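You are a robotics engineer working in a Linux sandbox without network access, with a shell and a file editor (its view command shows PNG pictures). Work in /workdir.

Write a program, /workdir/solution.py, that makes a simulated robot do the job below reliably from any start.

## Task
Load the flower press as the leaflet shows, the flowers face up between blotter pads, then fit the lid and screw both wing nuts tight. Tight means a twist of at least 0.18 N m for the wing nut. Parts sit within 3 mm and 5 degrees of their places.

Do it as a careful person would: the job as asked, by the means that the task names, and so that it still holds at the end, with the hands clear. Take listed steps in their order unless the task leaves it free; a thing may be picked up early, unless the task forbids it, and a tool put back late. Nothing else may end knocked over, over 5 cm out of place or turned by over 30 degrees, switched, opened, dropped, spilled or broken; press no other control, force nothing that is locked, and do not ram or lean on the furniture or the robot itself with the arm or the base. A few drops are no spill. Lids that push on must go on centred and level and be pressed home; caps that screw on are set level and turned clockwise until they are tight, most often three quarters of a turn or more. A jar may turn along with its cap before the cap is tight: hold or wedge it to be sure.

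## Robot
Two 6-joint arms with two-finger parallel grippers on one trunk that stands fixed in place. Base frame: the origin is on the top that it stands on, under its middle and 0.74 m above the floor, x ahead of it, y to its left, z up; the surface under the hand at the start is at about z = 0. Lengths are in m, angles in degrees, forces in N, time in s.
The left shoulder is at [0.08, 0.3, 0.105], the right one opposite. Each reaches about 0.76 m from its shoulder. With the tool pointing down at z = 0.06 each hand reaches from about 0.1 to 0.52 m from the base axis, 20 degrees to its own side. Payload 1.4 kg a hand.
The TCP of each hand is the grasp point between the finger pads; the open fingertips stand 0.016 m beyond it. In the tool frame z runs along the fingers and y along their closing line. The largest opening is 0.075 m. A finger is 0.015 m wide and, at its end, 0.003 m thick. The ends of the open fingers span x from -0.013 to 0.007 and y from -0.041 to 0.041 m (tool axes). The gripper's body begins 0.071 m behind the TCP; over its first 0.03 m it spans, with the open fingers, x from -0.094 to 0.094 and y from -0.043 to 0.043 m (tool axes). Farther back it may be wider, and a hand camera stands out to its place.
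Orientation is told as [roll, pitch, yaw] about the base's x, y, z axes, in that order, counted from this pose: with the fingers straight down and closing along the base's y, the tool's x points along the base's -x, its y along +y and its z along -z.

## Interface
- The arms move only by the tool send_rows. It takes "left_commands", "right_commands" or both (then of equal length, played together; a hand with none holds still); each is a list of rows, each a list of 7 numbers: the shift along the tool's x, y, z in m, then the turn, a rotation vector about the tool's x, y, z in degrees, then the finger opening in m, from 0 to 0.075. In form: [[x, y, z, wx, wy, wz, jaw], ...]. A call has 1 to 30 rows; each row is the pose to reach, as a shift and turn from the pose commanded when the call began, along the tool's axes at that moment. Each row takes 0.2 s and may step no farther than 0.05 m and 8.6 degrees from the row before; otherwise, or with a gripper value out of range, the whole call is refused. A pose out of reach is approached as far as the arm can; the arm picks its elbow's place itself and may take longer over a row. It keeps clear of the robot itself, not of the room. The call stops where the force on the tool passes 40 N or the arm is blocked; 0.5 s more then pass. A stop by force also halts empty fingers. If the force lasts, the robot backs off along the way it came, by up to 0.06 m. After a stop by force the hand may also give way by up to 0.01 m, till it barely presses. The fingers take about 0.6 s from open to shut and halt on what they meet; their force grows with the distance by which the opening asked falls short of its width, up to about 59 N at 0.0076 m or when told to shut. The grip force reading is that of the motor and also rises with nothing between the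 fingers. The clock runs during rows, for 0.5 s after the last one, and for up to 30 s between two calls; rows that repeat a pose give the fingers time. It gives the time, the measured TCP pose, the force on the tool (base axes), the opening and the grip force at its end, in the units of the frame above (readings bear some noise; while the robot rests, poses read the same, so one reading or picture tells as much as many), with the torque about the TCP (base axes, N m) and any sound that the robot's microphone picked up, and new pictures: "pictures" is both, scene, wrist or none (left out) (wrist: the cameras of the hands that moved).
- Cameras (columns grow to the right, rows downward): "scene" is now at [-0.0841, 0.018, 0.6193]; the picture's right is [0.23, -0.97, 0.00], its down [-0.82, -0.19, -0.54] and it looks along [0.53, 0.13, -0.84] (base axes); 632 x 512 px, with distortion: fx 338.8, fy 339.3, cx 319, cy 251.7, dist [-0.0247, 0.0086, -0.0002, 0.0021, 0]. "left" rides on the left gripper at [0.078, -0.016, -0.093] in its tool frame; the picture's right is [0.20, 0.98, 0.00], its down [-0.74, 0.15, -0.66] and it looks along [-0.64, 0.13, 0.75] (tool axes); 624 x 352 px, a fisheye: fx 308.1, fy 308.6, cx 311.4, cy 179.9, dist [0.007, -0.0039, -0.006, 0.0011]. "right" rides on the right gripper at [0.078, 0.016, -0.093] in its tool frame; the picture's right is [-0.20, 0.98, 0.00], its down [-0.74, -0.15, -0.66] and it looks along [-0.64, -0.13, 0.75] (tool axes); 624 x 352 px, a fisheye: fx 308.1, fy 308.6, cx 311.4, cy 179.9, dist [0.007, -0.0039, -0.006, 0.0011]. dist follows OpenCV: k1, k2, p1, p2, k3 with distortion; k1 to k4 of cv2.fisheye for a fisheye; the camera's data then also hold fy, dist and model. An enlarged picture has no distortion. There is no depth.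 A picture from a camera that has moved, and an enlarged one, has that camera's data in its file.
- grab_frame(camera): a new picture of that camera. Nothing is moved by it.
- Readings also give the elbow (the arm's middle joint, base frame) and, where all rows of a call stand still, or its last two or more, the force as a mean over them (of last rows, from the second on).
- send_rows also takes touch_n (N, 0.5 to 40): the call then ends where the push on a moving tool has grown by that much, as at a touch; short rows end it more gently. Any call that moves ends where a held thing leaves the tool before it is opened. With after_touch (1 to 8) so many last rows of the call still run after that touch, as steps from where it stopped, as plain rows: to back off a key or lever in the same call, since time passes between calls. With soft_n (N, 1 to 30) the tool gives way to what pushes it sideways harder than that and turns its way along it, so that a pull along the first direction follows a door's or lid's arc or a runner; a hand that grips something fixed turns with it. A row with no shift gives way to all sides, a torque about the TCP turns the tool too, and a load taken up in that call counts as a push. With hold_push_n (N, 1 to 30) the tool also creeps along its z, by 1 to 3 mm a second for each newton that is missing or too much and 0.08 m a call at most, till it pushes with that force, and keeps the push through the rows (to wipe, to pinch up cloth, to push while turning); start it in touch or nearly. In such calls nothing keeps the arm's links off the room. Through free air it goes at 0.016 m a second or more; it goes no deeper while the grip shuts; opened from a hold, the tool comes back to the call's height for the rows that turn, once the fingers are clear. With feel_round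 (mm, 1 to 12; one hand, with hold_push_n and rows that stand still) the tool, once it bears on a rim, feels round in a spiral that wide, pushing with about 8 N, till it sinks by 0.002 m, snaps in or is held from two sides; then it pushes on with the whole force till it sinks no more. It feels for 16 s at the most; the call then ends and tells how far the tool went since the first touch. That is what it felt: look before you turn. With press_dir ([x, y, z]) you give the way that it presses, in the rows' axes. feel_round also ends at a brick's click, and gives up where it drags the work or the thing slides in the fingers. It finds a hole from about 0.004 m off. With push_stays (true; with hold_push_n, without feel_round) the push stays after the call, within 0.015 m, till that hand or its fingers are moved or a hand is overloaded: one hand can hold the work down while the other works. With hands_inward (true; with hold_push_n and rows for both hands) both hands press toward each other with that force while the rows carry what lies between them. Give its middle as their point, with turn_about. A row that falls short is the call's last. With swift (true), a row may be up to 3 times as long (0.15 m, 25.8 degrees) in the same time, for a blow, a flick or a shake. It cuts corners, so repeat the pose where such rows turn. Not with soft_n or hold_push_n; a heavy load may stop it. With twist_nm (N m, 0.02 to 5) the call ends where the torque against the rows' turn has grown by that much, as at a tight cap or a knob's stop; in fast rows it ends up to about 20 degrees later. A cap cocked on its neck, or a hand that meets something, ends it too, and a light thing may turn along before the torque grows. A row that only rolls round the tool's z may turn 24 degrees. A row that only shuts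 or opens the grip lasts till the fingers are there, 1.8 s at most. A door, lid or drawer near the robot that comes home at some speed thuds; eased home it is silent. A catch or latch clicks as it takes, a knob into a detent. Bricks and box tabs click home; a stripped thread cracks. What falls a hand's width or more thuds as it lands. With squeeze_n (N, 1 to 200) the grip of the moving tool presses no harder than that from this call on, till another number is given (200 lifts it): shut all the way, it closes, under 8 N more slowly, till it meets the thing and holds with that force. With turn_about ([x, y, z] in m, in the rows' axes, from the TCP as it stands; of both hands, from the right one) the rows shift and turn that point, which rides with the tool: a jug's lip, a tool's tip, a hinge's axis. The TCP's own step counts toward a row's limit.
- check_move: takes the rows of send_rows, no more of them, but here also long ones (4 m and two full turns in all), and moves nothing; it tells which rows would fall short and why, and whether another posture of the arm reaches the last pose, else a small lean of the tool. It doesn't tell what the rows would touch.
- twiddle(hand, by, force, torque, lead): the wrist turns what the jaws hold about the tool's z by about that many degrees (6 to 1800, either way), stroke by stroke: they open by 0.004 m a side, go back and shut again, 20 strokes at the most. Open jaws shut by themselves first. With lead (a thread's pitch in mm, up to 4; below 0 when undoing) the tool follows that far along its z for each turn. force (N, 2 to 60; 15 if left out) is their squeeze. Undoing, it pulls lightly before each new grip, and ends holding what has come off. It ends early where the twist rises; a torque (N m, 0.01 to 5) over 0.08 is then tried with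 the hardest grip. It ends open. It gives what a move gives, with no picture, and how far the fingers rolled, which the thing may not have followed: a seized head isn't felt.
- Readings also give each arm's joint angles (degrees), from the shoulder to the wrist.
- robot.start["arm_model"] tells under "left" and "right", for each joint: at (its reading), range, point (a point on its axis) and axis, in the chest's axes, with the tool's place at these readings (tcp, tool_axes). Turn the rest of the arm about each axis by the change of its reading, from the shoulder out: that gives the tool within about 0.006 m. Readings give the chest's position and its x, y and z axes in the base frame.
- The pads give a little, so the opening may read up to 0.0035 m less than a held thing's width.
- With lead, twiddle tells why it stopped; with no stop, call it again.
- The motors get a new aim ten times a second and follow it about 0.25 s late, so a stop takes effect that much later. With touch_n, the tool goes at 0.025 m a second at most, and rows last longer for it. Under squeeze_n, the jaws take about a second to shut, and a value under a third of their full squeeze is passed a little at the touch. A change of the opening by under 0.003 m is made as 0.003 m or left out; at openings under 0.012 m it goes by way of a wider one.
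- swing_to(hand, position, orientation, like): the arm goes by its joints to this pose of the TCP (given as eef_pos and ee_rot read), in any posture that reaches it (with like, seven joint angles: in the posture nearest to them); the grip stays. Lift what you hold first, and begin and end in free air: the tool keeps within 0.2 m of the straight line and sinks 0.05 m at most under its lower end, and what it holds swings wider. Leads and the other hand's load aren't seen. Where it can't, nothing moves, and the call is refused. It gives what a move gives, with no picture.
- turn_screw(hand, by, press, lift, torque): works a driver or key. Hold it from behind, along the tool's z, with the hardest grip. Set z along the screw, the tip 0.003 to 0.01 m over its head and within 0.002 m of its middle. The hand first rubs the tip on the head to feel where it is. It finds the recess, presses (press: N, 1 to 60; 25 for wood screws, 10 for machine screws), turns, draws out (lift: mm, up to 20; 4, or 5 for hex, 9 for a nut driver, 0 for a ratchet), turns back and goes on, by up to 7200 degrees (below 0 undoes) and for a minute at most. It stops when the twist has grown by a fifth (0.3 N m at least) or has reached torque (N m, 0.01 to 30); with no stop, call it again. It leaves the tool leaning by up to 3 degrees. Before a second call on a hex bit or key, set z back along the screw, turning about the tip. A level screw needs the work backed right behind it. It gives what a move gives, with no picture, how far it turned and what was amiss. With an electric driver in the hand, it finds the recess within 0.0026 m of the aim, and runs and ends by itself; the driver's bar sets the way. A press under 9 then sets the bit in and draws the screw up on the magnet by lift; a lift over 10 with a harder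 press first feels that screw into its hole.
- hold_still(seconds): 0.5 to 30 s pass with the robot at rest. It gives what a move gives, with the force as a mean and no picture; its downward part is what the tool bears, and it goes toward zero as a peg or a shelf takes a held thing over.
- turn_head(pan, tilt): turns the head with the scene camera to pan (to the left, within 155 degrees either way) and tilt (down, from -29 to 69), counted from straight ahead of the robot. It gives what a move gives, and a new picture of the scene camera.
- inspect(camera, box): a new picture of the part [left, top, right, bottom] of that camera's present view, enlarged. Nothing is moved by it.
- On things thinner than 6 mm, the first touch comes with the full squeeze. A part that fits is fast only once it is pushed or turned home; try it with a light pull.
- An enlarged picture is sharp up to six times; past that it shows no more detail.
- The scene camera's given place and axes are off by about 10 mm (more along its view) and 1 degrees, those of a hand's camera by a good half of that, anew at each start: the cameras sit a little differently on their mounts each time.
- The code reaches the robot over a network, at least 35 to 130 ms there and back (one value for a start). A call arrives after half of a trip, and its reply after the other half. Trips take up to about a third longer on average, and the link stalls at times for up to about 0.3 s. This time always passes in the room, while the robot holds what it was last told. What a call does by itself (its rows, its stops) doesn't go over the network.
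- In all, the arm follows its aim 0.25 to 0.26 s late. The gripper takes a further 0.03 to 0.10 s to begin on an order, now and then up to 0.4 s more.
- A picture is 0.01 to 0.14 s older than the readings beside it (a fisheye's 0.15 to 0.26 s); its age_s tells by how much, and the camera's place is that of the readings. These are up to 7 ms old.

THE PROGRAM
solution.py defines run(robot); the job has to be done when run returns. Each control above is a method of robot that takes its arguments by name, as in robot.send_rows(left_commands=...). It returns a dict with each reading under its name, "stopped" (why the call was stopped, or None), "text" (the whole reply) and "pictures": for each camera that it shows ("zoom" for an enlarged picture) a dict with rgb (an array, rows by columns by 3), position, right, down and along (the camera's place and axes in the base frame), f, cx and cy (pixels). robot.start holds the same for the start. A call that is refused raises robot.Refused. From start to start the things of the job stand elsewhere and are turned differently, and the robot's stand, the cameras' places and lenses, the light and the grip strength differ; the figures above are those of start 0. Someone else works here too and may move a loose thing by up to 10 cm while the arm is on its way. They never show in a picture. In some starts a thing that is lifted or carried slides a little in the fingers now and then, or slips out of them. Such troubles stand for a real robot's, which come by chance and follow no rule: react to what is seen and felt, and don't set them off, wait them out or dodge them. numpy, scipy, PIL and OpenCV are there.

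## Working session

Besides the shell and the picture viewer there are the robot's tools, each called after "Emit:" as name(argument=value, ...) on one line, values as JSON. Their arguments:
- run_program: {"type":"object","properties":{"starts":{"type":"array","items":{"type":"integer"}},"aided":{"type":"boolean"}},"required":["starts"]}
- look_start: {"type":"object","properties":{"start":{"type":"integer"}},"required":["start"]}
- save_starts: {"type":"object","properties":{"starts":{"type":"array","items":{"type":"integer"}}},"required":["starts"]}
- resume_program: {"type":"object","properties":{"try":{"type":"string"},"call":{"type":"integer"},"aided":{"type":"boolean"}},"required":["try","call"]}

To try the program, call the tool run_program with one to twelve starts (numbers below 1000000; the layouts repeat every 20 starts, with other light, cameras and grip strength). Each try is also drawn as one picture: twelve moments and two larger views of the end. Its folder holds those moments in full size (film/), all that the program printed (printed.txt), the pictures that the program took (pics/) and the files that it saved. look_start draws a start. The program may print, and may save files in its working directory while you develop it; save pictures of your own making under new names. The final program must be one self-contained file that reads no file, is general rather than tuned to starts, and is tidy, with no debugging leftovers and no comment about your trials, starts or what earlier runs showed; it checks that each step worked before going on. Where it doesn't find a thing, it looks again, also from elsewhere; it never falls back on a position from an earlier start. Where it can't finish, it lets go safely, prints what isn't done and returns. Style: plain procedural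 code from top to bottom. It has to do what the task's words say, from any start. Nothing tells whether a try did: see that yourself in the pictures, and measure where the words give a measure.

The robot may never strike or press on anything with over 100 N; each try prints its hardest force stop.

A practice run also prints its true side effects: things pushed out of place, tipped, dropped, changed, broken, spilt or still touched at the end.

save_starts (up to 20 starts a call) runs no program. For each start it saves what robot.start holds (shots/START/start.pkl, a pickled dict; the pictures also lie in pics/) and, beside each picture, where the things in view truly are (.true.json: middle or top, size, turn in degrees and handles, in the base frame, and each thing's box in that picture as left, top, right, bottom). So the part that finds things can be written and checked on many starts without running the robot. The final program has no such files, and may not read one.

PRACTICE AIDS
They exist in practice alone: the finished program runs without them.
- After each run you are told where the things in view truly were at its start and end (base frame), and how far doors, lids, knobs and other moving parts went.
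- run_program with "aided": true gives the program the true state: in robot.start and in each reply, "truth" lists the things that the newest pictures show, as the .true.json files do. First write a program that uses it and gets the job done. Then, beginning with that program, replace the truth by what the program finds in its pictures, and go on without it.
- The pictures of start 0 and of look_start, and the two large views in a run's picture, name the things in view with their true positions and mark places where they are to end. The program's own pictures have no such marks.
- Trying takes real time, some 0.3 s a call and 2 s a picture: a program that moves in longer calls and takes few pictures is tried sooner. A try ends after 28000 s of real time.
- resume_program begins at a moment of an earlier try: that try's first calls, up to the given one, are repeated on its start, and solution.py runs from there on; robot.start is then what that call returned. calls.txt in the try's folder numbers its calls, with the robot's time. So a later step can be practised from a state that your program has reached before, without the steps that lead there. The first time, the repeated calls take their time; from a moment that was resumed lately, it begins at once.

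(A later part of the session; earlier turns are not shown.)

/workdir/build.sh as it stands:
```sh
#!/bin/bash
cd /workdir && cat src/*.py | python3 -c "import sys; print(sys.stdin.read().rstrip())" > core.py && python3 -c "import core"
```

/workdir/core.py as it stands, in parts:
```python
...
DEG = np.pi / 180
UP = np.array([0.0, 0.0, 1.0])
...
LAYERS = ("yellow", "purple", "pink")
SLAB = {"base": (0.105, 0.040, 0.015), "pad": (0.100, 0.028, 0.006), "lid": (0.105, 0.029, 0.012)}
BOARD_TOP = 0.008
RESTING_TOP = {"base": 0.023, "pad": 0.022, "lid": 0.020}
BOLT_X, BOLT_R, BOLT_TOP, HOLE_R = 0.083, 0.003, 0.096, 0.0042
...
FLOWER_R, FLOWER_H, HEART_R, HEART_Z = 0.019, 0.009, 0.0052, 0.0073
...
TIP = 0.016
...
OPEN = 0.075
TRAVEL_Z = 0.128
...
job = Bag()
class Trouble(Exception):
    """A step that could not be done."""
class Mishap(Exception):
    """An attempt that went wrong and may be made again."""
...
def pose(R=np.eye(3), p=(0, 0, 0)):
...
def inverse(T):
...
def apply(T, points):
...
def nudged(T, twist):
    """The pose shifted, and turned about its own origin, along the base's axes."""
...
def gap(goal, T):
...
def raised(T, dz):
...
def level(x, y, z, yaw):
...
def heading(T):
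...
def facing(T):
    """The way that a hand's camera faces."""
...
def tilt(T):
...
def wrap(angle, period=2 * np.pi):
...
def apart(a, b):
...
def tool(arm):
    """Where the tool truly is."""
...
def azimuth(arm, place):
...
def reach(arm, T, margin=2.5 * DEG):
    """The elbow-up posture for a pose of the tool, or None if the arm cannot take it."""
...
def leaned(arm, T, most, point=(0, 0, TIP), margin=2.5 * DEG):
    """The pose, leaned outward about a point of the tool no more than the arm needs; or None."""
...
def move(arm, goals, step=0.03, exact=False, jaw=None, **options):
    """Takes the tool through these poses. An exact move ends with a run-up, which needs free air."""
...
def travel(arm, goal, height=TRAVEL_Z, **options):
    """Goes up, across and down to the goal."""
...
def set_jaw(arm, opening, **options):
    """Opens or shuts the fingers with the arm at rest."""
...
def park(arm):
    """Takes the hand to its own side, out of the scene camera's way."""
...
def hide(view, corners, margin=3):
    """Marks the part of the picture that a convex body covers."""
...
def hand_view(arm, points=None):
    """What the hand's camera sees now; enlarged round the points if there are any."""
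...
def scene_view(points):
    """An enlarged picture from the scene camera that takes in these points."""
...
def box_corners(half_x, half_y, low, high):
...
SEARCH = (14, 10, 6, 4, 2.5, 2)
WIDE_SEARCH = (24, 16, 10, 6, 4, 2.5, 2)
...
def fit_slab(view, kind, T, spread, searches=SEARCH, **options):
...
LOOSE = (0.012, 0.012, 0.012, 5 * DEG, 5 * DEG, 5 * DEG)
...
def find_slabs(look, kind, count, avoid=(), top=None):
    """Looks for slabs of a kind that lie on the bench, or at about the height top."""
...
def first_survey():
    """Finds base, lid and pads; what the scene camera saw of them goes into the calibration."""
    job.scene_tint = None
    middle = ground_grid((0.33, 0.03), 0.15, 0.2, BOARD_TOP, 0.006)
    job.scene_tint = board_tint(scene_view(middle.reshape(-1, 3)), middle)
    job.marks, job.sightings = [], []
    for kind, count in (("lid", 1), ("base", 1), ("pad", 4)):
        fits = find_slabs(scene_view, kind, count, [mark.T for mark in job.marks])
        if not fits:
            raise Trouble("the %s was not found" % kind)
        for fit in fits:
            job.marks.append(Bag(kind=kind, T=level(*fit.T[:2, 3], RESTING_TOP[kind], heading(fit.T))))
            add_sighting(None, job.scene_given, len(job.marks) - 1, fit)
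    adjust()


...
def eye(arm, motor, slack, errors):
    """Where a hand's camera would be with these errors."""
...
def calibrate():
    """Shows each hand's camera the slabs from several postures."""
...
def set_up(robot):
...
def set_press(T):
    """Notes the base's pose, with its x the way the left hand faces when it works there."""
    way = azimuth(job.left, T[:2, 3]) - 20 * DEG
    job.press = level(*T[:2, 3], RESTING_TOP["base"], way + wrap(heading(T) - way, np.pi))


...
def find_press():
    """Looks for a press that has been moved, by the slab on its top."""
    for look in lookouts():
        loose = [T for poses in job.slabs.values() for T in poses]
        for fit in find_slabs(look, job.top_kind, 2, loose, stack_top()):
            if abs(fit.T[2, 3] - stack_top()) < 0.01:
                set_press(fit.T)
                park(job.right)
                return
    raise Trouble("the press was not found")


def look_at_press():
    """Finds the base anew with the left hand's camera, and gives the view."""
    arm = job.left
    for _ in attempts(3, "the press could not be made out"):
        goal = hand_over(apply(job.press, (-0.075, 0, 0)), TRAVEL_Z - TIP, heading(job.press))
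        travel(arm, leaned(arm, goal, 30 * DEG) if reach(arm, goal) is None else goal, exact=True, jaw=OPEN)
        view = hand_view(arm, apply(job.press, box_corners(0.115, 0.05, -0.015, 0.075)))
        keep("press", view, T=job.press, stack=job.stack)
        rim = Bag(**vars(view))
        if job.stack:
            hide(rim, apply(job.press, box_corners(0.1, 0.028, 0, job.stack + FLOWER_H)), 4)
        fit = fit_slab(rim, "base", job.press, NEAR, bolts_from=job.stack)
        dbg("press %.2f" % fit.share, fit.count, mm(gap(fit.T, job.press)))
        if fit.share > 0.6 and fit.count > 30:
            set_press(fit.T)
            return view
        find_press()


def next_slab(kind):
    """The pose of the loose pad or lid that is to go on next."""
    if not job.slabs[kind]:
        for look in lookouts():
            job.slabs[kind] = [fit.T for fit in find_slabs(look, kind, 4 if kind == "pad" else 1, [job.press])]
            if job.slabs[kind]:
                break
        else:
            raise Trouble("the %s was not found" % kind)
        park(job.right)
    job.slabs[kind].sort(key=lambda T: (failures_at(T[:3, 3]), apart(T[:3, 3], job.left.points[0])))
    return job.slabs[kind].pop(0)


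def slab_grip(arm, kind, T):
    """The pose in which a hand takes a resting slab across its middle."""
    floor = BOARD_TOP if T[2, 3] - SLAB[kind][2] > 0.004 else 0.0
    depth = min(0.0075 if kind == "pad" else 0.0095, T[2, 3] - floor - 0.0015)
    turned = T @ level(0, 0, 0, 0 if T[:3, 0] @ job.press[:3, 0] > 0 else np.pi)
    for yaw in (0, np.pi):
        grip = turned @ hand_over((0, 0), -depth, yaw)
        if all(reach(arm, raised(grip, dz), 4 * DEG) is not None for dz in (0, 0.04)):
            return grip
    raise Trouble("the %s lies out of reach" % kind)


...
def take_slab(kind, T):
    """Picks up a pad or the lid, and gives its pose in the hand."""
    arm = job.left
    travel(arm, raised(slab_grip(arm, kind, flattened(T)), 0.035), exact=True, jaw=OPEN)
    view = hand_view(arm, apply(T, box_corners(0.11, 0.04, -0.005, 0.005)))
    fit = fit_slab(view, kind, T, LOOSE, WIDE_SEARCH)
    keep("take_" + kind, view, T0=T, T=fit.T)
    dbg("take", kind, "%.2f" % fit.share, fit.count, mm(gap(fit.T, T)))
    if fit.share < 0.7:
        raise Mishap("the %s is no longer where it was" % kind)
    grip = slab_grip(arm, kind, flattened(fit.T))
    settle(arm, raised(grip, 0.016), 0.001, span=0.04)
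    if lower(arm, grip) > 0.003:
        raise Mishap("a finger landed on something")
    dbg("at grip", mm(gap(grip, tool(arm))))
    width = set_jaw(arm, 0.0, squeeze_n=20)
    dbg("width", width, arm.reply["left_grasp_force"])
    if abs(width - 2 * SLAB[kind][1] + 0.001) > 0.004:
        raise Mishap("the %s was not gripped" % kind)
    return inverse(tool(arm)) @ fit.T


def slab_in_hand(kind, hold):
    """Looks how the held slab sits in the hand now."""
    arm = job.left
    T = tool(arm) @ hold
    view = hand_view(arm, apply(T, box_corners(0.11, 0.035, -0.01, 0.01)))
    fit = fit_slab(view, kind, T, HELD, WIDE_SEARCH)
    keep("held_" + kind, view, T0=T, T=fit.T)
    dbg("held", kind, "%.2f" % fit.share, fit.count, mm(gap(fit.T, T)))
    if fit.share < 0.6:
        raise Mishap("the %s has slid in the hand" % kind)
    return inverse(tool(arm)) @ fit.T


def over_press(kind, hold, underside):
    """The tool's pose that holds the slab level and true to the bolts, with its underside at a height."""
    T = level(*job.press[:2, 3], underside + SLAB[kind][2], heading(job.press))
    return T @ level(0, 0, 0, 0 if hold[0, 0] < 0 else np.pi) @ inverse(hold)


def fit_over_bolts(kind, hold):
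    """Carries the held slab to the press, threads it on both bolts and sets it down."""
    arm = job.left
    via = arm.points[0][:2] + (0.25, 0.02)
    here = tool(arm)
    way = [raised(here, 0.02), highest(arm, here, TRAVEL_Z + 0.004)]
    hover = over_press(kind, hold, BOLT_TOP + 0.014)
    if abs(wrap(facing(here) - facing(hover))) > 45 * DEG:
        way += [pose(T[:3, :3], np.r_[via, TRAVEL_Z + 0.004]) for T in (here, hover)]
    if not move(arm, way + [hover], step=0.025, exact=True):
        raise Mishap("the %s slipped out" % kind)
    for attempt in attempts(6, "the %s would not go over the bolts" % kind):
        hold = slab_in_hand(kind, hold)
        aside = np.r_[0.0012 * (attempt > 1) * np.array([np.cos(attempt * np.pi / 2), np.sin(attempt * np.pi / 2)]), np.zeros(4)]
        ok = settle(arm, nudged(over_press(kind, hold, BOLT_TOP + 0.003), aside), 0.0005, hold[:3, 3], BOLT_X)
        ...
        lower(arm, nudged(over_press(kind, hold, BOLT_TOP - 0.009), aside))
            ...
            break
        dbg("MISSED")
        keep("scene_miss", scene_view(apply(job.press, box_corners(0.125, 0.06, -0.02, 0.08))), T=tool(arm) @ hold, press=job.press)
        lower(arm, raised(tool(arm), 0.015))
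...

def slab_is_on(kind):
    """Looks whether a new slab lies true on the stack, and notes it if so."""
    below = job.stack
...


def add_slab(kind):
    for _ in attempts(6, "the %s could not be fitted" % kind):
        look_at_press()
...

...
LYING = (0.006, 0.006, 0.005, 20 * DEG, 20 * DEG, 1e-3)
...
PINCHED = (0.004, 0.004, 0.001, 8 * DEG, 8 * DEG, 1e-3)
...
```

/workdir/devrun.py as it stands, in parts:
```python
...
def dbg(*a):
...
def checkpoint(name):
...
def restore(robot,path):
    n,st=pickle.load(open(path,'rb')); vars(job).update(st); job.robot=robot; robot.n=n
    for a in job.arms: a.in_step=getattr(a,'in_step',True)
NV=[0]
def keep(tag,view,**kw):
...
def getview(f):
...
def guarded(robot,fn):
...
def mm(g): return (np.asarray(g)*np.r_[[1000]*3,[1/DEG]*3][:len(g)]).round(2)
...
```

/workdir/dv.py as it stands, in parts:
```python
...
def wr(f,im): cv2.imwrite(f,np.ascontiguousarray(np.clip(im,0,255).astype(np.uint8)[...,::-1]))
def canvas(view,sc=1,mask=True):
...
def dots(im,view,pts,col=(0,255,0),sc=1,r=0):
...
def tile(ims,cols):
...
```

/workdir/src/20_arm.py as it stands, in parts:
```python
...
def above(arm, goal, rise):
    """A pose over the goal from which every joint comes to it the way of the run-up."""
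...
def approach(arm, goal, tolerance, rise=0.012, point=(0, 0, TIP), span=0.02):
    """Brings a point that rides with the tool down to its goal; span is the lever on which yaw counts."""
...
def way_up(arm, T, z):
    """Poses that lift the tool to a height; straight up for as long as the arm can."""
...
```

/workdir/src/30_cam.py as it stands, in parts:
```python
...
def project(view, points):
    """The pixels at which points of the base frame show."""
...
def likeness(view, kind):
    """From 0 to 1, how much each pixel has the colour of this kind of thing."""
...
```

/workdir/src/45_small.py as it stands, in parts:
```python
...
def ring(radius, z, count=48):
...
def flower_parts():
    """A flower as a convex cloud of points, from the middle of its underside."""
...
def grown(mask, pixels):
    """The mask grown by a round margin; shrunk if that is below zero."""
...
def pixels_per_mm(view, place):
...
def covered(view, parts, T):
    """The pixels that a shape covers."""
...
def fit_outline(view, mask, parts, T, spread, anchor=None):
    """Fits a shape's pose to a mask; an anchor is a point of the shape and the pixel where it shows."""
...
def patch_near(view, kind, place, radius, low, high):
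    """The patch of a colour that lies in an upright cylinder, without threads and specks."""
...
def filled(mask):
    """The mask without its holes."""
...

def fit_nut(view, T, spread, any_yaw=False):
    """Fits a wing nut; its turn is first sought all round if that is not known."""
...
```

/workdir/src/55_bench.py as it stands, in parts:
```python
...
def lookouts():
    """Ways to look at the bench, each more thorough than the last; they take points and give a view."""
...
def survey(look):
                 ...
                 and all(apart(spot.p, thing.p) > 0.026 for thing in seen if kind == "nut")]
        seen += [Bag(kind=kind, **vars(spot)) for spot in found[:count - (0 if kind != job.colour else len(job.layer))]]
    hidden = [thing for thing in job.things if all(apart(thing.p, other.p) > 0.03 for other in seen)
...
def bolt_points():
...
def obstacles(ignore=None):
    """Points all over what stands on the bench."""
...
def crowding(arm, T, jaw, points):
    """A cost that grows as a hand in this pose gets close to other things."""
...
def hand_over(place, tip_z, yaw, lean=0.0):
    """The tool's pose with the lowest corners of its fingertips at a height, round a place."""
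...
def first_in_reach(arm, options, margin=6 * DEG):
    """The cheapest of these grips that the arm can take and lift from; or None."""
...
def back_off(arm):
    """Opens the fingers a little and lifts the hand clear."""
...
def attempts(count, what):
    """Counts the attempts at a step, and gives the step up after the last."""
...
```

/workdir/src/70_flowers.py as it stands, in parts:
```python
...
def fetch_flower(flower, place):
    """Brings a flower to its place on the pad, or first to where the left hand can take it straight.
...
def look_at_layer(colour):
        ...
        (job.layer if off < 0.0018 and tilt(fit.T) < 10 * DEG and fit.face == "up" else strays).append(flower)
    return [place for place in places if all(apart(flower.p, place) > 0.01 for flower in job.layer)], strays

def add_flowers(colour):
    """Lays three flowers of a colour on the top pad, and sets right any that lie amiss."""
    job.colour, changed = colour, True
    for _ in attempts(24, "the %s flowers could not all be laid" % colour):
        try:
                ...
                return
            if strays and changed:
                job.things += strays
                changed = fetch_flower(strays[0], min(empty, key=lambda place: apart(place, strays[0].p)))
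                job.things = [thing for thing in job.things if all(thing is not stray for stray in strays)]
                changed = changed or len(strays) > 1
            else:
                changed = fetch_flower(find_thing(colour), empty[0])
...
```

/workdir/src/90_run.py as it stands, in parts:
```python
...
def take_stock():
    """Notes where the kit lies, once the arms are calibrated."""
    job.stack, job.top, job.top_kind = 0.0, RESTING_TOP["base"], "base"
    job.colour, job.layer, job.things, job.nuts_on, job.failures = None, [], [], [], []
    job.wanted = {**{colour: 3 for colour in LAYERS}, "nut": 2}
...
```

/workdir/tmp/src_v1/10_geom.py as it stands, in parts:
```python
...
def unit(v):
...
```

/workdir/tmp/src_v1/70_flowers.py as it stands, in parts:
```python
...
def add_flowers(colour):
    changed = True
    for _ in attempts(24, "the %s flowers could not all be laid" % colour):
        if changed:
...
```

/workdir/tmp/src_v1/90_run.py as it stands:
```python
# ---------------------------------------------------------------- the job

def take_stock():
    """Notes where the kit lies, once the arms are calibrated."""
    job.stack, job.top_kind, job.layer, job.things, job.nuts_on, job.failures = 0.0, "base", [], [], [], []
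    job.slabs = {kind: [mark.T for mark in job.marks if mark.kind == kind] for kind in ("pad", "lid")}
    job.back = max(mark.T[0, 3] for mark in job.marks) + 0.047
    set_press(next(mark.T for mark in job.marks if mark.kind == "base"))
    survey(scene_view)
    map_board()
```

```bash
cd /workdir && python3 - <<'E'
p='src/55_bench.py'; s=open(p).read()
s=s.replace("found[:count - (0 if kind != job.colour else len(job.layer))]]","found[:count]]")
open(p,'w').write(s)
p='src/70_flowers.py'; s=open(p).read()
s=s.replace('''    return [place for place in places if all(''','''    job.wanted[colour] = 3 - len(job.layer)
    return [place for place in places if all(''')
s=s.replace('''    job.colour, changed = colour, True
''','''    changed = True
''')
s=s.replace('''            if strays and changed:
                job.things += strays
                changed = fetch_flower(strays[0], min(empty, key=lambda place: apart(place, strays[0].p)))
                job.things = [thing for thing in job.things if all(thing is not stray for stray in strays)]
                changed = changed or len(strays) > 1
''','''            if strays:
                job.things += strays
                fetch_flower(strays[0], min(empty, key=lambda place: apart(place, strays[0].p)))
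                job.things = [thing for thing in job.things if all(thing is not stray for stray in strays)]
''')
open(p,'w').write(s)
p='src/90_run.py'; s=open(p).read()
s=s.replace("job.colour, job.layer, job.things, job.nuts_on, job.failures = None, [], [], [], []","job.layer, job.things, job.nuts_on, job.failures = [], [], [], []")
open(p,'w').write(s)
E
cat > src/60_slabs.py <<'E'
# ---------------------------------------------------------------- the press, its pads and its lid

NEAR = (0.004, 0.004, 0.001, 0.3 * DEG, 0.3 * DEG, 2 * DEG)
ON_TOP = (0.003, 0.003, 0.003, 2 * DEG, 2 * DEG, 2 * DEG)
HELD = (0.006, 0.006, 0.004, 6 * DEG, 6 * DEG, 4 * DEG)


def set_press(T):
    """Notes the base's pose, with its x the way the left hand faces when it works there."""
    way = azimuth(job.left, T[:2, 3]) - 20 * DEG
    job.press = level(*T[:2, 3], RESTING_TOP["base"], way + wrap(heading(T) - way, np.pi))


def stack_top():
    return RESTING_TOP["base"] + job.stack


def find_press():
    """Looks for a press that has been moved, by the slab on its top."""
    for look in lookouts():
        loose = [T for poses in job.slabs.values() for T in poses]
        for fit in find_slabs(look, job.top_kind, 2, loose, stack_top(), 0.45):
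            if abs(fit.T[2, 3] - stack_top()) < 0.012:
                set_press(fit.T)
                park(job.right)
                return
    raise Trouble("the press was not found")


def look_at_press():
    """Finds the base anew with the left hand's camera, and gives the view."""
    arm = job.left
    park(job.right)
    for _ in attempts(3, "the press could not be made out"):
        goal = hand_over(apply(job.press, (-0.075, 0, 0)), TRAVEL_Z - TIP, heading(job.press))
        travel(arm, leaned(arm, goal, 30 * DEG) if reach(arm, goal) is None else goal, exact=True, jaw=OPEN)
        view = hand_view(arm, apply(job.press, box_corners(0.115, 0.05, -0.015, 0.075)))
        keep("press", view, T=job.press, stack=job.stack)
        rim = Bag(**vars(view))
        if job.stack:
            hide(rim, apply(job.press, box_corners(0.1, 0.028, 0, job.stack + FLOWER_H)), 4)
        for spread, searches in ((NEAR, SEARCH), (3 * np.array(NEAR), WIDE_SEARCH)):
            fit = fit_slab(rim, "base", job.press, spread, searches, bolts_from=job.stack)
            dbg("press %.2f" % fit.share, fit.count, mm(gap(fit.T, job.press)))
            if fit.share > 0.7 and fit.count > 30:
                set_press(fit.T)
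                return view
        find_press()


def next_slab(kind):
    """The pose of the loose pad or lid that is to go on next."""
    if not job.slabs[kind]:
        for look in lookouts():
            job.slabs[kind] = [fit.T for fit in find_slabs(look, kind, 1, [job.press])]
            if job.slabs[kind]:
                break
        else:
            raise Trouble("the %s was not found" % kind)
        park(job.right)
    job.slabs[kind].sort(key=lambda T: -T[0, 3])
    return job.slabs[kind].pop(0)


def over_press(kind, hold, underside):
    """The tool's pose that holds the slab level and true to the bolts, with its underside at a height."""
    T = level(*job.press[:2, 3], underside + SLAB[kind][2], heading(job.press))
    return T @ level(0, 0, 0, 0 if hold[0, 0] < 0 else np.pi) @ inverse(hold)


def slab_grip(kind, T):
    """The pose in which the left hand best takes a resting slab across its width."""
    arm, points, options = job.left, obstacles(), []
    floor = BOARD_TOP if T[2, 3] - SLAB[kind][2] > 0.004 else 0.0
    slope = np.arcsin(T[2, 0]) * (tilt(T) > 2 * DEG)
    for yaw, sense in ((heading(T), 1), (heading(T) + np.pi, -1)):
        for shift in np.arange(-0.04, 0.041, 0.01):
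            for lean in np.array([0, 7, 14, 21]) * DEG:
                place = apply(T, (shift, 0, 0))
                tip_z = max(place[2] - (0.0075 if kind == "pad" else 0.0095), floor + 0.0015)
                grip = hand_over(place, tip_z, yaw, lean + sense * slope)
                hover, down = (over_press(kind, inverse(grip) @ T, z) for z in (BOLT_TOP + 0.018, stack_top()))
                cost = (20 * abs(shift) + 3 * lean + 0.1 * abs(wrap(yaw - heading(job.press)))
                        + crowding(arm, grip, OPEN, points) + crowding(arm, down, OPEN, bolt_points())
                        + 10 * (reach(arm, hover) is None))
                options.append(Bag(T=grip, cost=cost))
    grip = first_in_reach(arm, options, 4 * DEG)
    if grip is None:
        raise Mishap("the %s lies out of reach" % kind)
    dbg("grip cost %.1f" % grip.cost, mm(apply(inverse(T), grip.T[:3, 3])), "tilt %.0f yaw %.0f" % (tilt(grip.T) / DEG, facing(grip.T) / DEG))
    return grip.T


def holds_slab(kind):
    return job.left.jaw == 0 and abs(job.left.width - 2 * SLAB[kind][1] + 0.001) < 0.004


def take_slab(kind, T):
    """Picks up a pad or the lid; gives its pose in the hand and the pose in which it was taken."""
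    arm, grip = job.left, slab_grip(kind, T)
    for looks in range(3):
        travel(arm, above(arm, grip, 0.035), exact=True, jaw=OPEN)
        view = hand_view(arm, apply(T, box_corners(0.11, 0.04, -0.005, 0.005)))
        fit = fit_slab(view, kind, T, LOOSE, WIDE_SEARCH)
        keep("take_" + kind, view, T0=T, T=fit.T)
        dbg("take", kind, "%.2f" % fit.share, fit.count, mm(gap(fit.T, T)))
        if fit.share < 0.65:
            raise Mishap("the %s is no longer where it was" % kind)
        T, grip = fit.T, slab_grip(kind, fit.T)
        if np.linalg.norm(gap(grip, tool(arm))[3:]) < 20 * DEG:
            break
    approach(arm, grip, 0.0012, 0.016, span=0.04)
    set_jaw(arm, 0.0, squeeze_n=25)
    dbg("width", arm.width, arm.reply["left_grasp_force"])
    if not holds_slab(kind):
        raise Mishap("the %s was not gripped" % kind)
    return inverse(tool(arm)) @ T, tool(arm)


def slab_in_hand(kind, hold):
    """Looks how the held slab sits in the hand now."""
    arm, tip = job.left, pose(p=(0, 0, TIP - 0.004))
    if not holds_slab(kind):
        raise Mishap("the %s slipped out" % kind)
    view, fits = hand_view(arm, apply(tool(arm) @ hold, box_corners(0.115, 0.035, -0.015, 0.015))), []
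    for shift, pitch in ((0, 0), (0, 9), (0, -9), (0.012, 0), (-0.012, 0), (0, 18), (0, -18)):
        slid = nudged(tip, np.array([shift, 0, 0, 0, pitch * DEG, 0])) @ inverse(tip)
        fits.append(fit_slab(view, kind, tool(arm) @ slid @ hold, HELD, WIDE_SEARCH))
        if fits[-1].share > 0.8:
            break
    fit = max(fits, key=lambda fit: fit.share)
    keep("held_" + kind, view, T0=tool(arm) @ hold, T=fit.T)
    dbg("held", kind, "%.2f" % fit.share, fit.count, len(fits), mm(gap(fit.T, tool(arm) @ hold)))
    if fit.share < 0.6:
        raise Mishap("the %s has slid in the hand" % kind)
    return inverse(tool(arm)) @ fit.T


def swing_over(goal, **options):
    """Carries a held slab to a pose above the bolts; a wide turn is made well clear of the leaflet."""
    arm = job.left
    here, via = tool(arm), np.r_[arm.points[0][:2] + (0.25, 0.02), TRAVEL_Z + 0.004]
    way = way_up(arm, here, via[2])
    if abs(wrap(facing(here) - facing(goal))) > 45 * DEG:
        way += [T for T in (pose(here[:3, :3], via), pose(goal[:3, :3], via)) if reach(arm, T) is not None]
    move(arm, way + way_up(arm, goal, TRAVEL_Z)[::-1] + [goal], 0.025, **options)


def fit_over_bolts(kind, hold):
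    """Carries the held slab to the press, threads it on both bolts and sets it down."""
    arm = job.left
    swing_over(above(arm, over_press(kind, hold, BOLT_TOP + 0.003), 0.011), exact=True)
    for attempt in range(6):
        hold = slab_in_hand(kind, hold)
        aside = 0.0012 * (attempt > 1) * np.array([np.cos(attempt * np.pi / 2), np.sin(attempt * np.pi / 2), 0, 0, 0, 0])
        approach(arm, nudged(over_press(kind, hold, BOLT_TOP + 0.003), aside), 0.0005, 0.009, hold[:3, 3], BOLT_X)
        move(arm, [raised(tool(arm), -0.012)], 0.003)
        dbg("first", mm(gap(over_press(kind, hold, BOLT_TOP - 0.009) @ hold, tool(arm) @ hold)))
        hold = slab_in_hand(kind, hold)
        if apply(tool(arm) @ hold, [(x, 0, -SLAB[kind][2]) for x in (-BOLT_X, BOLT_X)])[:, 2].max() < BOLT_TOP - 0.004:
            break
        dbg("MISSED")
        keep("scene_miss", scene_view(apply(job.press, box_corners(0.125, 0.06, -0.02, 0.08))), T=tool(arm) @ hold, press=job.press)
        move(arm, [raised(tool(arm), 0.015), above(arm, over_press(kind, hold, BOLT_TOP + 0.003), 0.011)], 0.005, exact=True)
    else:
        raise Mishap("the %s would not go over the bolts" % kind)
    bed = job.top + (0.002 if job.stack == 0 else 0.0008 + FLOWER_H * bool(job.layer))
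    move(arm, [raised(tool(arm), over_press(kind, hold, bed)[2, 3] - tool(arm)[2, 3])], 0.005)
    dbg("down", mm(gap(over_press(kind, hold, bed) @ hold, tool(arm) @ hold)))
    set_jaw(arm, 0.07)
    move(arm, [raised(tool(arm), 0.015)], 0.005)


def put_back(kind, grip):
    """Takes a slab that is still in the hand back to where it was picked up."""
    try:
        if holds_slab(kind):
            swing_over(raised(grip, 0.02))
            move(job.left, [raised(grip, 0.003)], 0.005)
    except Mishap:
        pass


def slab_is_on(kind):
    """Looks whether a new slab lies true on the stack, and notes it if so."""
    below = job.stack
    job.stack += SLAB[kind][2] + FLOWER_H * bool(job.layer)
    view = look_at_press()
    fit = fit_slab(view, kind, raised(job.press, job.stack), ON_TOP, holes=False)
    off = gap(fit.T, raised(job.press, job.stack))
    dbg("on top", kind, "%.2f" % fit.share, fit.count, mm(off))
    if fit.share < 0.7 or np.abs(off[:2]).max() > 0.003 or abs(off[2]) > 0.004 or tilt(fit.T) > 3 * DEG:
        job.stack = below
        return False
    job.top, job.top_kind, job.layer = fit.T[2, 3], kind, []
    return True


def add_slab(kind):
    """Puts a pad or the lid on the stack."""
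    colour = job.layer and job.layer[0].kind
    for attempt in attempts(6, "the %s could not be fitted" % kind):
        grip = None
        try:
            if attempt and colour:
                add_flowers(colour)
            elif attempt or job.stack == 0:
                look_at_press()
            hold, grip = take_slab(kind, next_slab(kind))
            fit_over_bolts(kind, hold)
        except Mishap as mishap:
            dbg("MISHAP", mishap)
            keep("scene_mishap", scene_view(box_corners(0.2, 0.3, 0, 0.02) + (0.33, 0.2, 0)))
            if grip is not None:
                put_back(kind, grip)
            back_off(job.left)
        if grip is not None and slab_is_on(kind):
            return


E
./build.sh && cat > solution.py <<'E'
import sys; sys.path.insert(0,'/workdir')
from devrun import *
def main(R):
    set_up(R); first_survey(); calibrate()
    dbg('misfit',job.misfit.round(1)); checkpoint('cal')
    take_stock(); dbg('things',[(t.kind,tuple(t.p[:2].round(3).tolist()),round(t.score,2)) for t in job.things],[T[:2,3].round(3) for T in job.slabs['pad']])
    for n,colour in enumerate(LAYERS):
        add_slab('pad'); checkpoint('pad%d'%n)
        add_flowers(colour); checkpoint('layer%d'%n)
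    add_slab('pad'); checkpoint('pad3')
    add_slab('lid'); checkpoint('lid')
def run(robot): guarded(robot,main)
E
cp solution.py tmp/sol_full.py; grep -n "lower(\|settle(\|highest(" core.py; python3 -m pyflakes core.py 2>&1 | grep -v "dbg\|keep\|'mm'" | head
```

```text
865:def fit_flower(view, colour, T, spread, squash=np.eye(3)):
1570:def see_flower(arm, colour, T):
1574:    fit = fit_flower(view, colour, pose(T[:3, :3], np.r_[near[0].p[:2], T[2, 3]]), LYING) if near else None
1582:        fit.T = fit_flower(view, colour, pose(p=np.r_[fit.T[:2, 3], z]), LEVEL).T
1592:    fit = fit_flower(view, colour, T, PINCHED, np.eye(3) - np.outer(across, across) * (1 - arm.width / FLOWER_R / 2))
1612:def look_at_flower(arm, flower):
1623:        fit = see_flower(arm, flower.kind, fit.T)
1627:def pinch_flower(arm, T):
1654:def pass_flower(arm, colour, hold):
1666:def fetch_flower(flower, place):
1676:        fit, grip = look_at_flower(arm, flower)
1680:        hold = pinch_flower(arm, fit.T)
1685:        pass_flower(arm, flower.kind, hold)
1711:        fit = fit_flower(view, colour, pose(p=np.r_[p[:2], job.top]), LAID)
1731:                fetch_flower(strays[0], min(empty, key=lambda place: apart(place, strays[0].p)))
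1734:                changed = fetch_flower(find_thing(colour), empty[0])
python3.13: No module named pyflakes
```

```bash
cd /workdir && cat > lint.py <<'E'
import ast,builtins,sys,symtable
f=sys.argv[1] if len(sys.argv)>1 else 'core.py'
src=open(f).read(); top=symtable.symtable(src,f,'exec')
known={s.get_name() for s in top.get_symbols() if s.is_assigned() or s.is_imported() or s.is_namespace()}|set(dir(builtins))
used=set()
def walk(t):
    for s in t.get_symbols():
        if (s.is_global() or t is top) and s.is_referenced():
            used.add(s.get_name())
            if s.get_name() not in known: print('undefined',s.get_name(),'in',t.get_name()) if s.get_name() not in (() if len(sys.argv)>1 else('dbg','keep','mm')) else 0
        elif t.get_type()=='function' and s.is_local() and not s.is_referenced() and not s.is_parameter() and s.get_name()!='_' and not any(s.get_name() in c.get_frees() for c in t.get_children() if c.get_type()=='function'): print('unused local',s.get_name(),'in',t.get_name())
    for c in t.get_children(): walk(c)
walk(top)
print('unused:',sorted(n for n in known-set(dir(builtins))-used))
print('long lines:',[i+1 for i,l in enumerate(src.split('\n')) if len(l)>125 and 'dbg(' not in l and 'keep(' not in l])
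E
python3 lint.py; sed -i "s/for a in job.arms: a.in_step=getattr(a,'in_step',True)/for a in job.arms: a.primed=getattr(a,'primed',False)/" devrun.py
cat > solution.py <<'E'
import sys; sys.path.insert(0,'/workdir')
from devrun import *
def main(R):
    restore(R,'/workdir/runs/013_start0/ck_cal.pkl'); job.back=(.55,0)
    take_stock(); dbg('things',[(t.kind,tuple(t.p[:2].round(3).tolist()),round(t.score,2)) for t in job.things],[T[:2,3].round(3) for T in job.slabs['pad']])
    for n,colour in enumerate(LAYERS):
        add_slab('pad'); checkpoint('pad%d'%n)
        add_flowers(colour); checkpoint('layer%d'%n)
    add_slab('pad'); checkpoint('pad3')
    add_slab('lid'); checkpoint('lid')
def run(robot): guarded(robot,main)
E
```

```text
unused local end in run_up
unused local direction in move
unused local rings in finger_parts
unused local side in finger_parts
unused local across in slab_edges
unused local top in slab_edges
unused local grid in find_edges
unused local outline in nut_parts
unused local side in nut_parts
unused local hull in silhouette
unused local camera in misses
unused local length in swing_view
unused local width in swing_view
unused local grow in swing_view
unused local hull in map_board
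unused local width in slab_points
unused local looks in take_slab
unused: ['add_slab', 'calibrate', 'first_survey', 'fit_nut', 'set_up', 'take_stock']
long lines: [1216]
```

Emit:
resume_program(try="013_start0", call=38)

```text
start 0: the program ran to its end; ended at 864 s after 292 calls; force stops 0; side effects: none; picture: runs/015_start0/film.png
truly, at the start (base frame, m): press base middle [0.327, 0.12, 0.052], turned -90.0 degrees; blotter pad middle [0.191, 0.36, 0.019], turned -90.0 degrees; yellow chrysanthemum head middle [0.218, -0.026, 0.013], turned 138.0 degrees; yellow chrysanthemum head middle [0.493, -0.238, 0.008], turned -89.0 degrees; yellow chrysanthemum head middle [0.149, 0.006, 0.011], turned -134.0 degrees; blotter pad middle [0.275, 0.36, 0.019], turned -90.0 degrees; purple aster head middle [0.377, -0.24, 0.009], turned 158.0 degrees; purple aster head middle [0.335, -0.025, 0.013], turned -74.0 degrees; purple aster head middle [0.478, -0.151, 0.013], turned -167.0 degrees; blotter pad middle [0.359, 0.36, 0.019], turned -90.0 degrees; pink daisy head middle [0.385, -0.174, 0.013], turned -83.0 degrees; pink daisy head middle [0.322, -0.117, 0.013], turned 149.0 degrees; pink daisy head middle [0.418, -0.074, 0.013], turned 89.0 degrees; blotter pad middle [0.443, 0.36, 0.019], turned -90.0 degrees; press lid middle [0.439, 0.12, 0.014], turned -90.0 degrees; wing nut middle [0.219, 0.153, 0.017], turned -133.0 degrees
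truly, at the end (base frame, m): press base middle [0.327, 0.121, 0.052], turned -90.0 degrees; blotter pad middle [0.191, 0.36, 0.019], turned -90.0 degrees; yellow chrysanthemum head middle [0.218, -0.026, 0.013], turned 138.0 degrees; yellow chrysanthemum head middle [0.493, -0.238, 0.008], turned -89.0 degrees; yellow chrysanthemum head middle [0.174, 0.018, 0.013], turned -3.0 degrees; blotter pad middle [0.275, 0.36, 0.019], turned -90.0 degrees; purple aster head middle [0.335, -0.025, 0.013], turned -74.0 degrees; purple aster head middle [0.478, -0.151, 0.013], turned -167.0 degrees; blotter pad middle [0.359, 0.36, 0.019], turned -90.0 degrees; pink daisy head middle [0.322, -0.117, 0.013], turned 149.0 degrees; pink daisy head middle [0.418, -0.074, 0.013], turned 89.0 degrees; blotter pad middle [0.328, 0.12, 0.027], turned -90.0 degrees; press lid middle [0.439, 0.12, 0.014], turned -90.0 degrees; wing nut middle [0.219, 0.153, 0.017], turned -133.0 degrees; wing nut middle [0.217, 0.07, 0.017], turned -70.0 degrees; press board middle [0.317, 0.12, 0.008], turned -90.0 degrees
723, in add_flowers
    for _ in attempts(24, "the %s flowers could not all be laid" % colour):
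             ~~~~~~~~^^^^^^^^^^^^^^^^^^^^^^^^^^^^^^^^^^^^^^^^^^^^^^^^^^^^^
  File "/workdir/core.py", line 1323, in attempts
    raise Trouble(what)
core.Trouble: the yellow flowers could not all be laid
```

```bash
cd /workdir; sed -i "s/^        elif t.get_type()=='function'.*$//" lint.py; sed -n 1,90p runs/015_start0/dbg.txt | cut -c1-200
```

```text
[44 77s] things [('yellow', (0.15, 0.008), 1.0), ('yellow', (0.22, -0.026), 1.0), ('yellow', (0.488, -0.236), 0.99), ('purple', (0.336, -0.026), 1.0), ('purple', (0.478, -0.152), 0.98), ('purple', (0.
[47 82s] press 0.90 152 [ 0.05  0.46  1.17  0.02 -0.09  0.11]
[47 82s] grip cost 0.4 [20.02  0.    8.5 ] tilt 0 yaw -90
[49 85s] take pad 0.90 163 [-0.95  0.08  0.44 -0.26  0.05  0.01]
[49 85s] grip cost 0.4 [19.98  0.01  8.5 ] tilt 0 yaw -90
[50 87s]    glide [0.61 1.1  6.03 7.37 0.67 0.88] [-0.51  0.27 -2.14  0.14  0.37  0.19]
[51 88s]    glide [0.   0.24 0.13 0.17 0.09 0.17] [-0.7  -0.18 -2.13 -0.05  0.37  0.08]
[52 89s]    glide [0.   0.23 0.13 0.09 0.   0.09] [-0.15 -0.19 -0.18 -0.04  0.07  0.05]
[53 90s] width 0.0555 20.8
[55 96s] held pad 0.86 146 1 [ 0.29 -0.46  0.2   0.02 -0.   -0.2 ]
[56 99s]    glide [0.59 0.4  2.46 2.48 0.63 1.11] [ 0.11 -0.09 -0.59  0.13  0.02 -0.07]
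[57 100s] first [-0.37  0.14 -0.19  0.09 -0.05 -0.07]
[58 101s] held pad 0.84 144 4 [ 0.   -0.01 -0.01  0.01  0.01 -0.  ]
[59 104s] down [-0.3   1.14 -0.64  0.02 -0.11  0.03]
[63 108s] press 1.00 106 [-0.27 -0.09  0.9   0.08  0.01 -0.06]
[63 109s] on top pad 0.99 176 [ 1.04 -0.34  0.86 -0.01  0.05  0.13]
[63 109s] CHECKPOINT pad0
[65 111s] press 0.99 105 [-0.04 -0.37  1.15  0.07 -0.03 -0.11]
[65 111s] pad 0.99 177 [ 1.03 -0.35  1.11 -0.03  0.01  0.13]
[66 111s] flower yellow [0.15  0.008 0.013] 1.00 left [np.float64(0.0), np.float64(0.8)] 11
[68 115s] see yellow 0.98 1.00 up [ 1.45 -0.73  0.21] [151.45   7.27   8.71] tilt 28
[70 118s] see yellow 0.98 0.96 up [-0.34 -0.24  0.61] [151.1    7.03   9.32] tilt 29
[71 121s]    glide [0.54 1.21 5.49 6.61 0.76 5.89] [ 0.59 -1.14 -0.66 -0.13 -0.09 -0.24]
[72 123s] width 0.03 5.0
[72 123s] pass to [0.1771 0.0183 0.008 ] lean -0
[72 123s] low way 0
[74 129s] in hand 0.87 0.14 up [  4.42 -10.05   0.6   16.38   5.69   0.  ]
[76 135s]    glide [0.74 1.1  1.69 2.46 0.79 0.93] [-1.09  2.25 -2.69  0.78  0.39 -0.08]
[77 138s]    glide [0.   0.29 0.34 0.   0.   0.  ] [-0.59  1.04 -0.84  0.42  0.24 -0.09]
[80 142s] flower yellow [0.1771 0.0183 0.0125] 1.00 left [np.float64(0.0), np.float64(0.8)] 12
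[82 144s] see yellow 0.98 0.86 up [-3.93  9.01  0.77] [173.14  27.34   8.77] tilt 3
[84 147s]    glide [0.78 1.13 1.69 2.97 0.89 1.09] [ 0.03  0.88 -0.41  0.12 -0.02 -0.17]
[85 149s] width 0.0304 4.8
[85 149s] low way 0
[87 154s] in hand 0.99 0.75 up [-0.6  -2.17  0.1  10.55 -9.11 -0.  ]
[88 157s]    glide [-0.04  0.28  2.63  3.18  0.75  0.68] [-0.23  0.59 -1.34  0.17  0.07  0.08]
[89 159s]    glide [0.   0.16 0.13 0.1  0.12 0.05] [-0.43 -0.26  0.42 -0.22 -0.04 -0.04]
[93 164s] press 1.00 106 [ 0.3   0.42  0.89  0.04 -0.06  0.15]
[93 164s] pad 1.00 150 [ 1.05 -0.37  0.81 -0.1  -0.    0.12]
[93 164s]   laid 0.96 0.98 None [-50.7    1.88] tilt 5
[93 164s] flower yellow [0.3324 0.1704 0.0343] 1.00 left [np.float64(0.1), np.float64(1.7)] 12
[95 166s] see yellow 0.85 0.68 None [-0.6  -1.24 -0.95] [331.78 169.17  28.83] tilt 9
[95 166s] MISHAP the flower is no longer where it was
[98 170s] press 1.00 106 [-0.44 -0.47  1.05  0.07 -0.07 -0.08]
[98 170s] pad 0.99 149 [ 1.07 -0.37  0.97 -0.05  0.02  0.13]
[98 170s]   laid 0.97 0.98 None [-50.64   1.95] tilt 5
[98 170s] flower yellow [0.3321 0.1699 0.0345] 1.00 left [np.float64(0.8), np.float64(1.7)] 12
[100 173s] see yellow 0.84 0.66 None [-0.02  0.04 -0.96] [332.07 169.91  28.99] tilt 4
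[100 173s] MISHAP the flower is no longer where it was
[103 176s] press 0.99 105 [ 0.28  0.59  1.19  0.07 -0.02  0.04]
[103 176s] pad 0.99 149 [ 1.04 -0.38  1.09 -0.05 -0.    0.13]
[103 176s]   laid 0.96 0.98 None [-50.67   1.91] tilt 5
[103 176s] flower yellow [0.3323 0.1705 0.0346] 1.00 left [np.float64(1.4), np.float64(1.7)] 12
[105 179s] see yellow 0.89 0.68 None [-0.47 -2.07 -2.8 ] [331.81 168.43  27.26] tilt 10
[105 179s] MISHAP the flower is no longer where it was
[108 182s] press 1.00 106 [-0.17 -0.74  1.02  0.04 -0.02 -0.03]
[108 182s] pad 0.99 149 [ 1.05 -0.39  0.92 -0.08 -0.01  0.13]
[108 182s]   laid 0.97 0.98 None [-50.63   1.88] tilt 5
[108 182s] flower yellow [0.3321 0.1697 0.0344] 1.00 right [np.float64(1.7), np.float64(1.7)] 12
[111 194s] see yellow 0.98 0.98 up [2.36 2.29 0.5 ] [334.46 171.99  30.41] tilt 1
[112 197s]    glide [0.47 2.2  5.87 6.55 0.67 1.12] [-0.39 -2.14 -5.54 -0.62  0.38 -0.23]
[113 198s]    glide [0.   0.36 0.39 0.   0.23 0.12] [-0.72 -1.24  1.3   0.1   0.17 -0.04]
[114 201s] width 0.0323 10.2
[114 201s] pass to [0.1771 0.0183 0.008 ] lean 25
[114 201s] low way 0
[116 207s] in hand 0.99 0.76 up [-0.04  1.08  0.43  4.01 -2.19  0.  ]
[117 210s]    glide [0.75 0.73 2.72 4.08 0.91 0.93] [ 0.57  1.58  2.6   0.61 -0.17  0.  ]
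[118 212s]    glide [0.   0.   0.   0.44 0.   0.  ] [ 0.54 -1.87  1.71 -0.14  0.1  -0.19]
[124 288s] press 0.99 105 [ 0.53  0.45  0.92  0.05 -0.01 -0.26]
[124 288s] pad 0.99 176 [ 0.71 -1.42  0.86 -0.05  0.05  0.01]
[125 291s] flower yellow [0.176 0.018 0.013] 1.00 left [np.float64(0.0), np.float64(0.8)] 12
[127 334s] see yellow 0.97 0.88 up [-0.48  0.03  0.14] [175.52  18.03   8.64] tilt 2
[128 372s]    glide [0.86 1.91 4.34 6.31 0.89 1.07] [-0.39  0.75 -0.75  0.29  0.06 -0.17]
[129 390s] width 0.0312 4.6
[129 390s] low way 0
[131 435s] in hand 0.99 1.00 up [-0.5  -3.61  0.53  3.52 -4.59  0.  ]
[132 468s]    glide [-0.02  0.24  3.29  3.87  0.67  0.41] [-0.93  0.28 -0.36 -0.03  0.08  0.06]
[133 483s]    glide [0.06 0.   0.12 0.   0.06 0.36] [ 0.03 -0.24  0.42 -0.17 -0.06 -0.36]
[137 534s] press 0.99 105 [ 0.36  0.24  1.01  0.05 -0.    0.03]
[137 534s] pad 1.00 149 [ 0.7  -1.46  0.91 -0.07 -0.01 -0.  ]
[137 534s]   laid 0.96 0.95 None [-47.6   -0.19] tilt 7
[137 535s] flower yellow [0.331  0.1668 0.0344] 1.00 right [np.float64(1.7), np.float64(1.7)] 12
[140 612s] see yellow 0.98 0.98 up [3.26 1.76 1.2 ] [334.23 168.6   31.07] tilt 1
[141 615s]    glide [0.39 1.6  5.15 6.03 0.6  1.02] [ 0.78  0.6  -5.84 -0.49  0.2  -0.24]
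[141 615s] MISHAP the hand has landed on something
[146 628s] press 0.99 105 [-0.28  0.58  0.99  0.06  0.01  0.03]
[146 628s] pad 1.00 150 [ 0.72 -1.47  0.9  -0.05  0.06  0.  ]
[146 628s]   laid 0.97 0.95 None [-47.74  -0.07] tilt 5
[146 629s] flower yellow [0.3308 0.1676 0.0344] 1.00 left [np.float64(1.7), np.float64(2.1)] 12
[148 631s] see yellow 0.98 0.81 up [-0.5  -5.51 -6.97] [330.29 162.04  22.89] tilt 21
```

```bash
cd /workdir && cat > tmp/v5.py <<'E'
from devrun import *
run=sys.argv[1]; ims=[]
for n in sys.argv[2:]:
    f=glob.glob('runs/%s/views/%04d_*'%(run,int(n)))[0]
    v,kw=getview(f); im=np.clip((canvas(v)/255.)**.7*270,0,255).astype(np.uint8)
    if 'T0' in kw:
        c=project(v,kw['T0'][:3,3]+(0,0,.004)).astype(int)
        if kw['T'] is not None: dots(im,v,apply(kw['T'],np.vstack([flower_parts()[0],[(0,0,HEART_Z)]])),(255,0,0),1,1)
        dots(im,v,apply(kw['T0'],[(0,0,HEART_Z)]),(0,0,255),1,2)
    else: c=project(v,apply(kw['T'],(-.03,0,0.01))).astype(int)
    c=np.clip(c,200,np.maximum(200,np.array(im.shape[1::-1])-200))
    ims.append(im[c[1]-200:c[1]+200,c[0]-200:c[0]+200])
wr('tmp/a.png',tile(ims,3))
E
python3 tmp/v5.py 015_start0 74 87 93 95 131 148
```

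```text
(no output)
```

View /workdir/tmp/a.png

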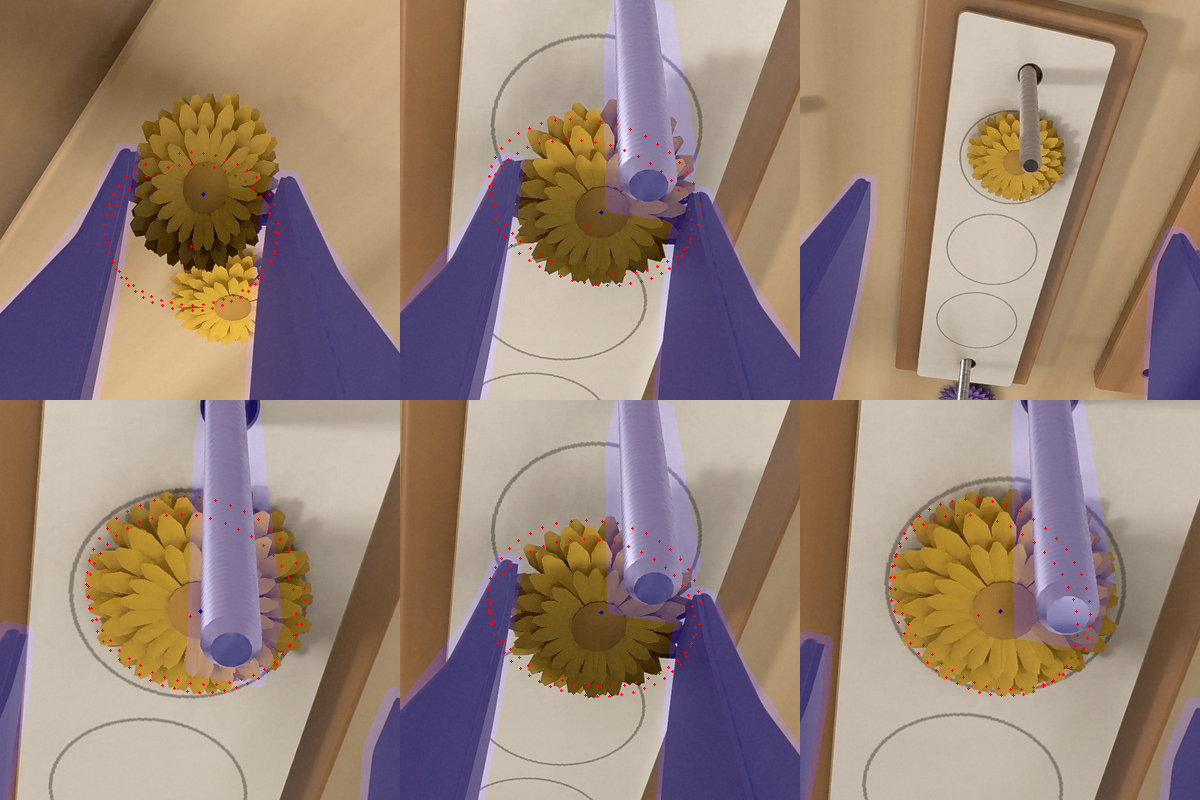

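```bash
cd /workdir && python3 - <<'E'
p='src/45_small.py'; s=open(p).read()
a=s.index('def fit_flower('); b=s.index('def fit_nut(')
s=s[:a]+'''def find_heart(view, colour, T, squash, mask):
    """The pixel at the middle of a flower's heart, a smooth disc of another hue; None if it does not show."""
    per_mm, middle = pixels_per_mm(view, T[:3, 3]), project(view, apply(T, HEART_Z * UP))
    half = int(9 * per_mm)
    light = np.log(cv2.GaussianBlur(view.light, (0, 0), max(0.8, 0.2 * per_mm)))
    rough = np.minimum(np.hypot(*np.gradient(light)) * per_mm, 0.3)
    hue = view.red - 0.3 * view.yellow if colour == "yellow" else 0.3 * view.yellow

    def disc(scale):
        kernel = np.zeros((2 * half + 1,) * 2, np.uint8)
        outline = project(view, apply(T, ring(scale * HEART_R, HEART_Z) @ squash)) - middle + half
        return cv2.fillConvexPoly(kernel, (16 * outline).astype(np.int32), 1, shift=4).astype(np.float32)

    def mean(image, kernel):
        return cv2.filter2D(image * view.clear, -1, kernel) / (cv2.filter2D(view.clear, -1, kernel) + 1)

    inner, rim, outer = disc(0.8), disc(1.2) - disc(0.9), disc(1.5) - disc(1.05)
    score = mean(rough, rim) - 2 * mean(rough, inner) + mean(hue, disc(1.0)) - mean(hue, outer)
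    score *= covered(view, [ring(0.011, HEART_Z)], T) & grown(mask, -4 * per_mm)
    shown = cv2.filter2D(view.clear, -1, disc(1.0) / disc(1.0).sum())
    row, column = np.unravel_index((score * (shown > 0.3)).argmax(), score.shape)
    find_heart.score = score[row, column]
    return np.array([column, row], float) if score[row, column] > 0.07 and shown[row, column] > 0.7 else None


def fit_flower(view, colour, T, spread, squash=np.eye(3)):
    """Fits a flower by the tips of its petals and by its heart, or by its green back if it lies face down."""
    per_mm = pixels_per_mm(view, T[:3, 3])
    mask = patch_near(view, colour, T[:3, 3], FLOWER_R + 0.008, -0.004, 0.009)
    if mask.sum() < 150 * per_mm ** 2:
        return Bag(T=T, cover=0.0, snug=0.0, face_down=False)
    mask = filled(grown(grown(mask, 8 * per_mm), -8 * per_mm))
    petals, back = flower_parts()[0] @ squash, mask & (likeness(view, "green") > 0.5)
    face_down = back.sum() > 120 * per_mm ** 2
    if face_down:
        petals, anchor = petals * (1, 1, -1) + FLOWER_H * UP, (FLOWER_H * UP, np.argwhere(back).mean(0)[::-1])
    else:
        heart = find_heart(view, colour, T, squash, mask)
        anchor = None if heart is None else (HEART_Z * UP, heart)
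    fit = fit_outline(view, mask, [petals], T, spread, anchor)
    fit.face_down, fit.anchor = face_down, anchor
    return fit


'''+s[b:]
open(p,'w').write(s)
E
./build.sh; cat > tmp/v6.py <<'E'
from devrun import *
import random
random.seed(int(sys.argv[1]))
fs=sorted(glob.glob('runs/013_start*/views/*_flower.pkl'))+sorted(glob.glob('runs/015_start*/views/*flower.pkl'))
random.shuffle(fs); ims=[]
for f in fs:
    v,kw=getview(f)
    if kw['colour']!='yellow' and random.random()<.8: continue
    T=kw['T0']; held=np.linalg.norm(T[:3,3]-v.T[:3,3])<.142
    if not held and random.random()<.6: continue
    sq=np.eye(3)
    if held:
        ac=T[:3,:3].T@(v.T[:3,:3]@np.array([.98,.15,.13])); ac[2]=0; ac=unit(ac); sq=sq-np.outer(ac,ac)*(1-.032/.038)
    find_heart.score=0
    fit=fit_flower(v,kw['colour'],T,PINCHED if held else LYING,sq)
    im=np.clip((canvas(v)/255.)**.7*270,0,255).astype(np.uint8); c=project(v,T[:3,3]+(0,0,.004)).astype(int)
    dots(im,v,apply(fit.T,flower_parts()[0]@sq),(255,0,0),1,1)
    if getattr(fit,'anchor',None): cv2.circle(im,tuple(int(x) for x in fit.anchor[1]),3,(0,255,0),-1)
    c=np.clip(c,150,np.maximum(150,np.array(im.shape[1::-1])-150)); im=cv2.resize(im[c[1]-150:c[1]+150,c[0]-150:c[0]+150],(208,208),interpolation=cv2.INTER_AREA)
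    cv2.putText(im,'%.2f %.2f %.2f t%.0f'%(find_heart.score,fit.cover,fit.snug,tilt(fit.T)/DEG),(2,12),0,.45,(0,0,0),1); ims.append(im)
    if len(ims)==30: break
wr('tmp/a.png',tile(ims,6))
E
python3 tmp/v6.py 1
```

```text
(no output)
```

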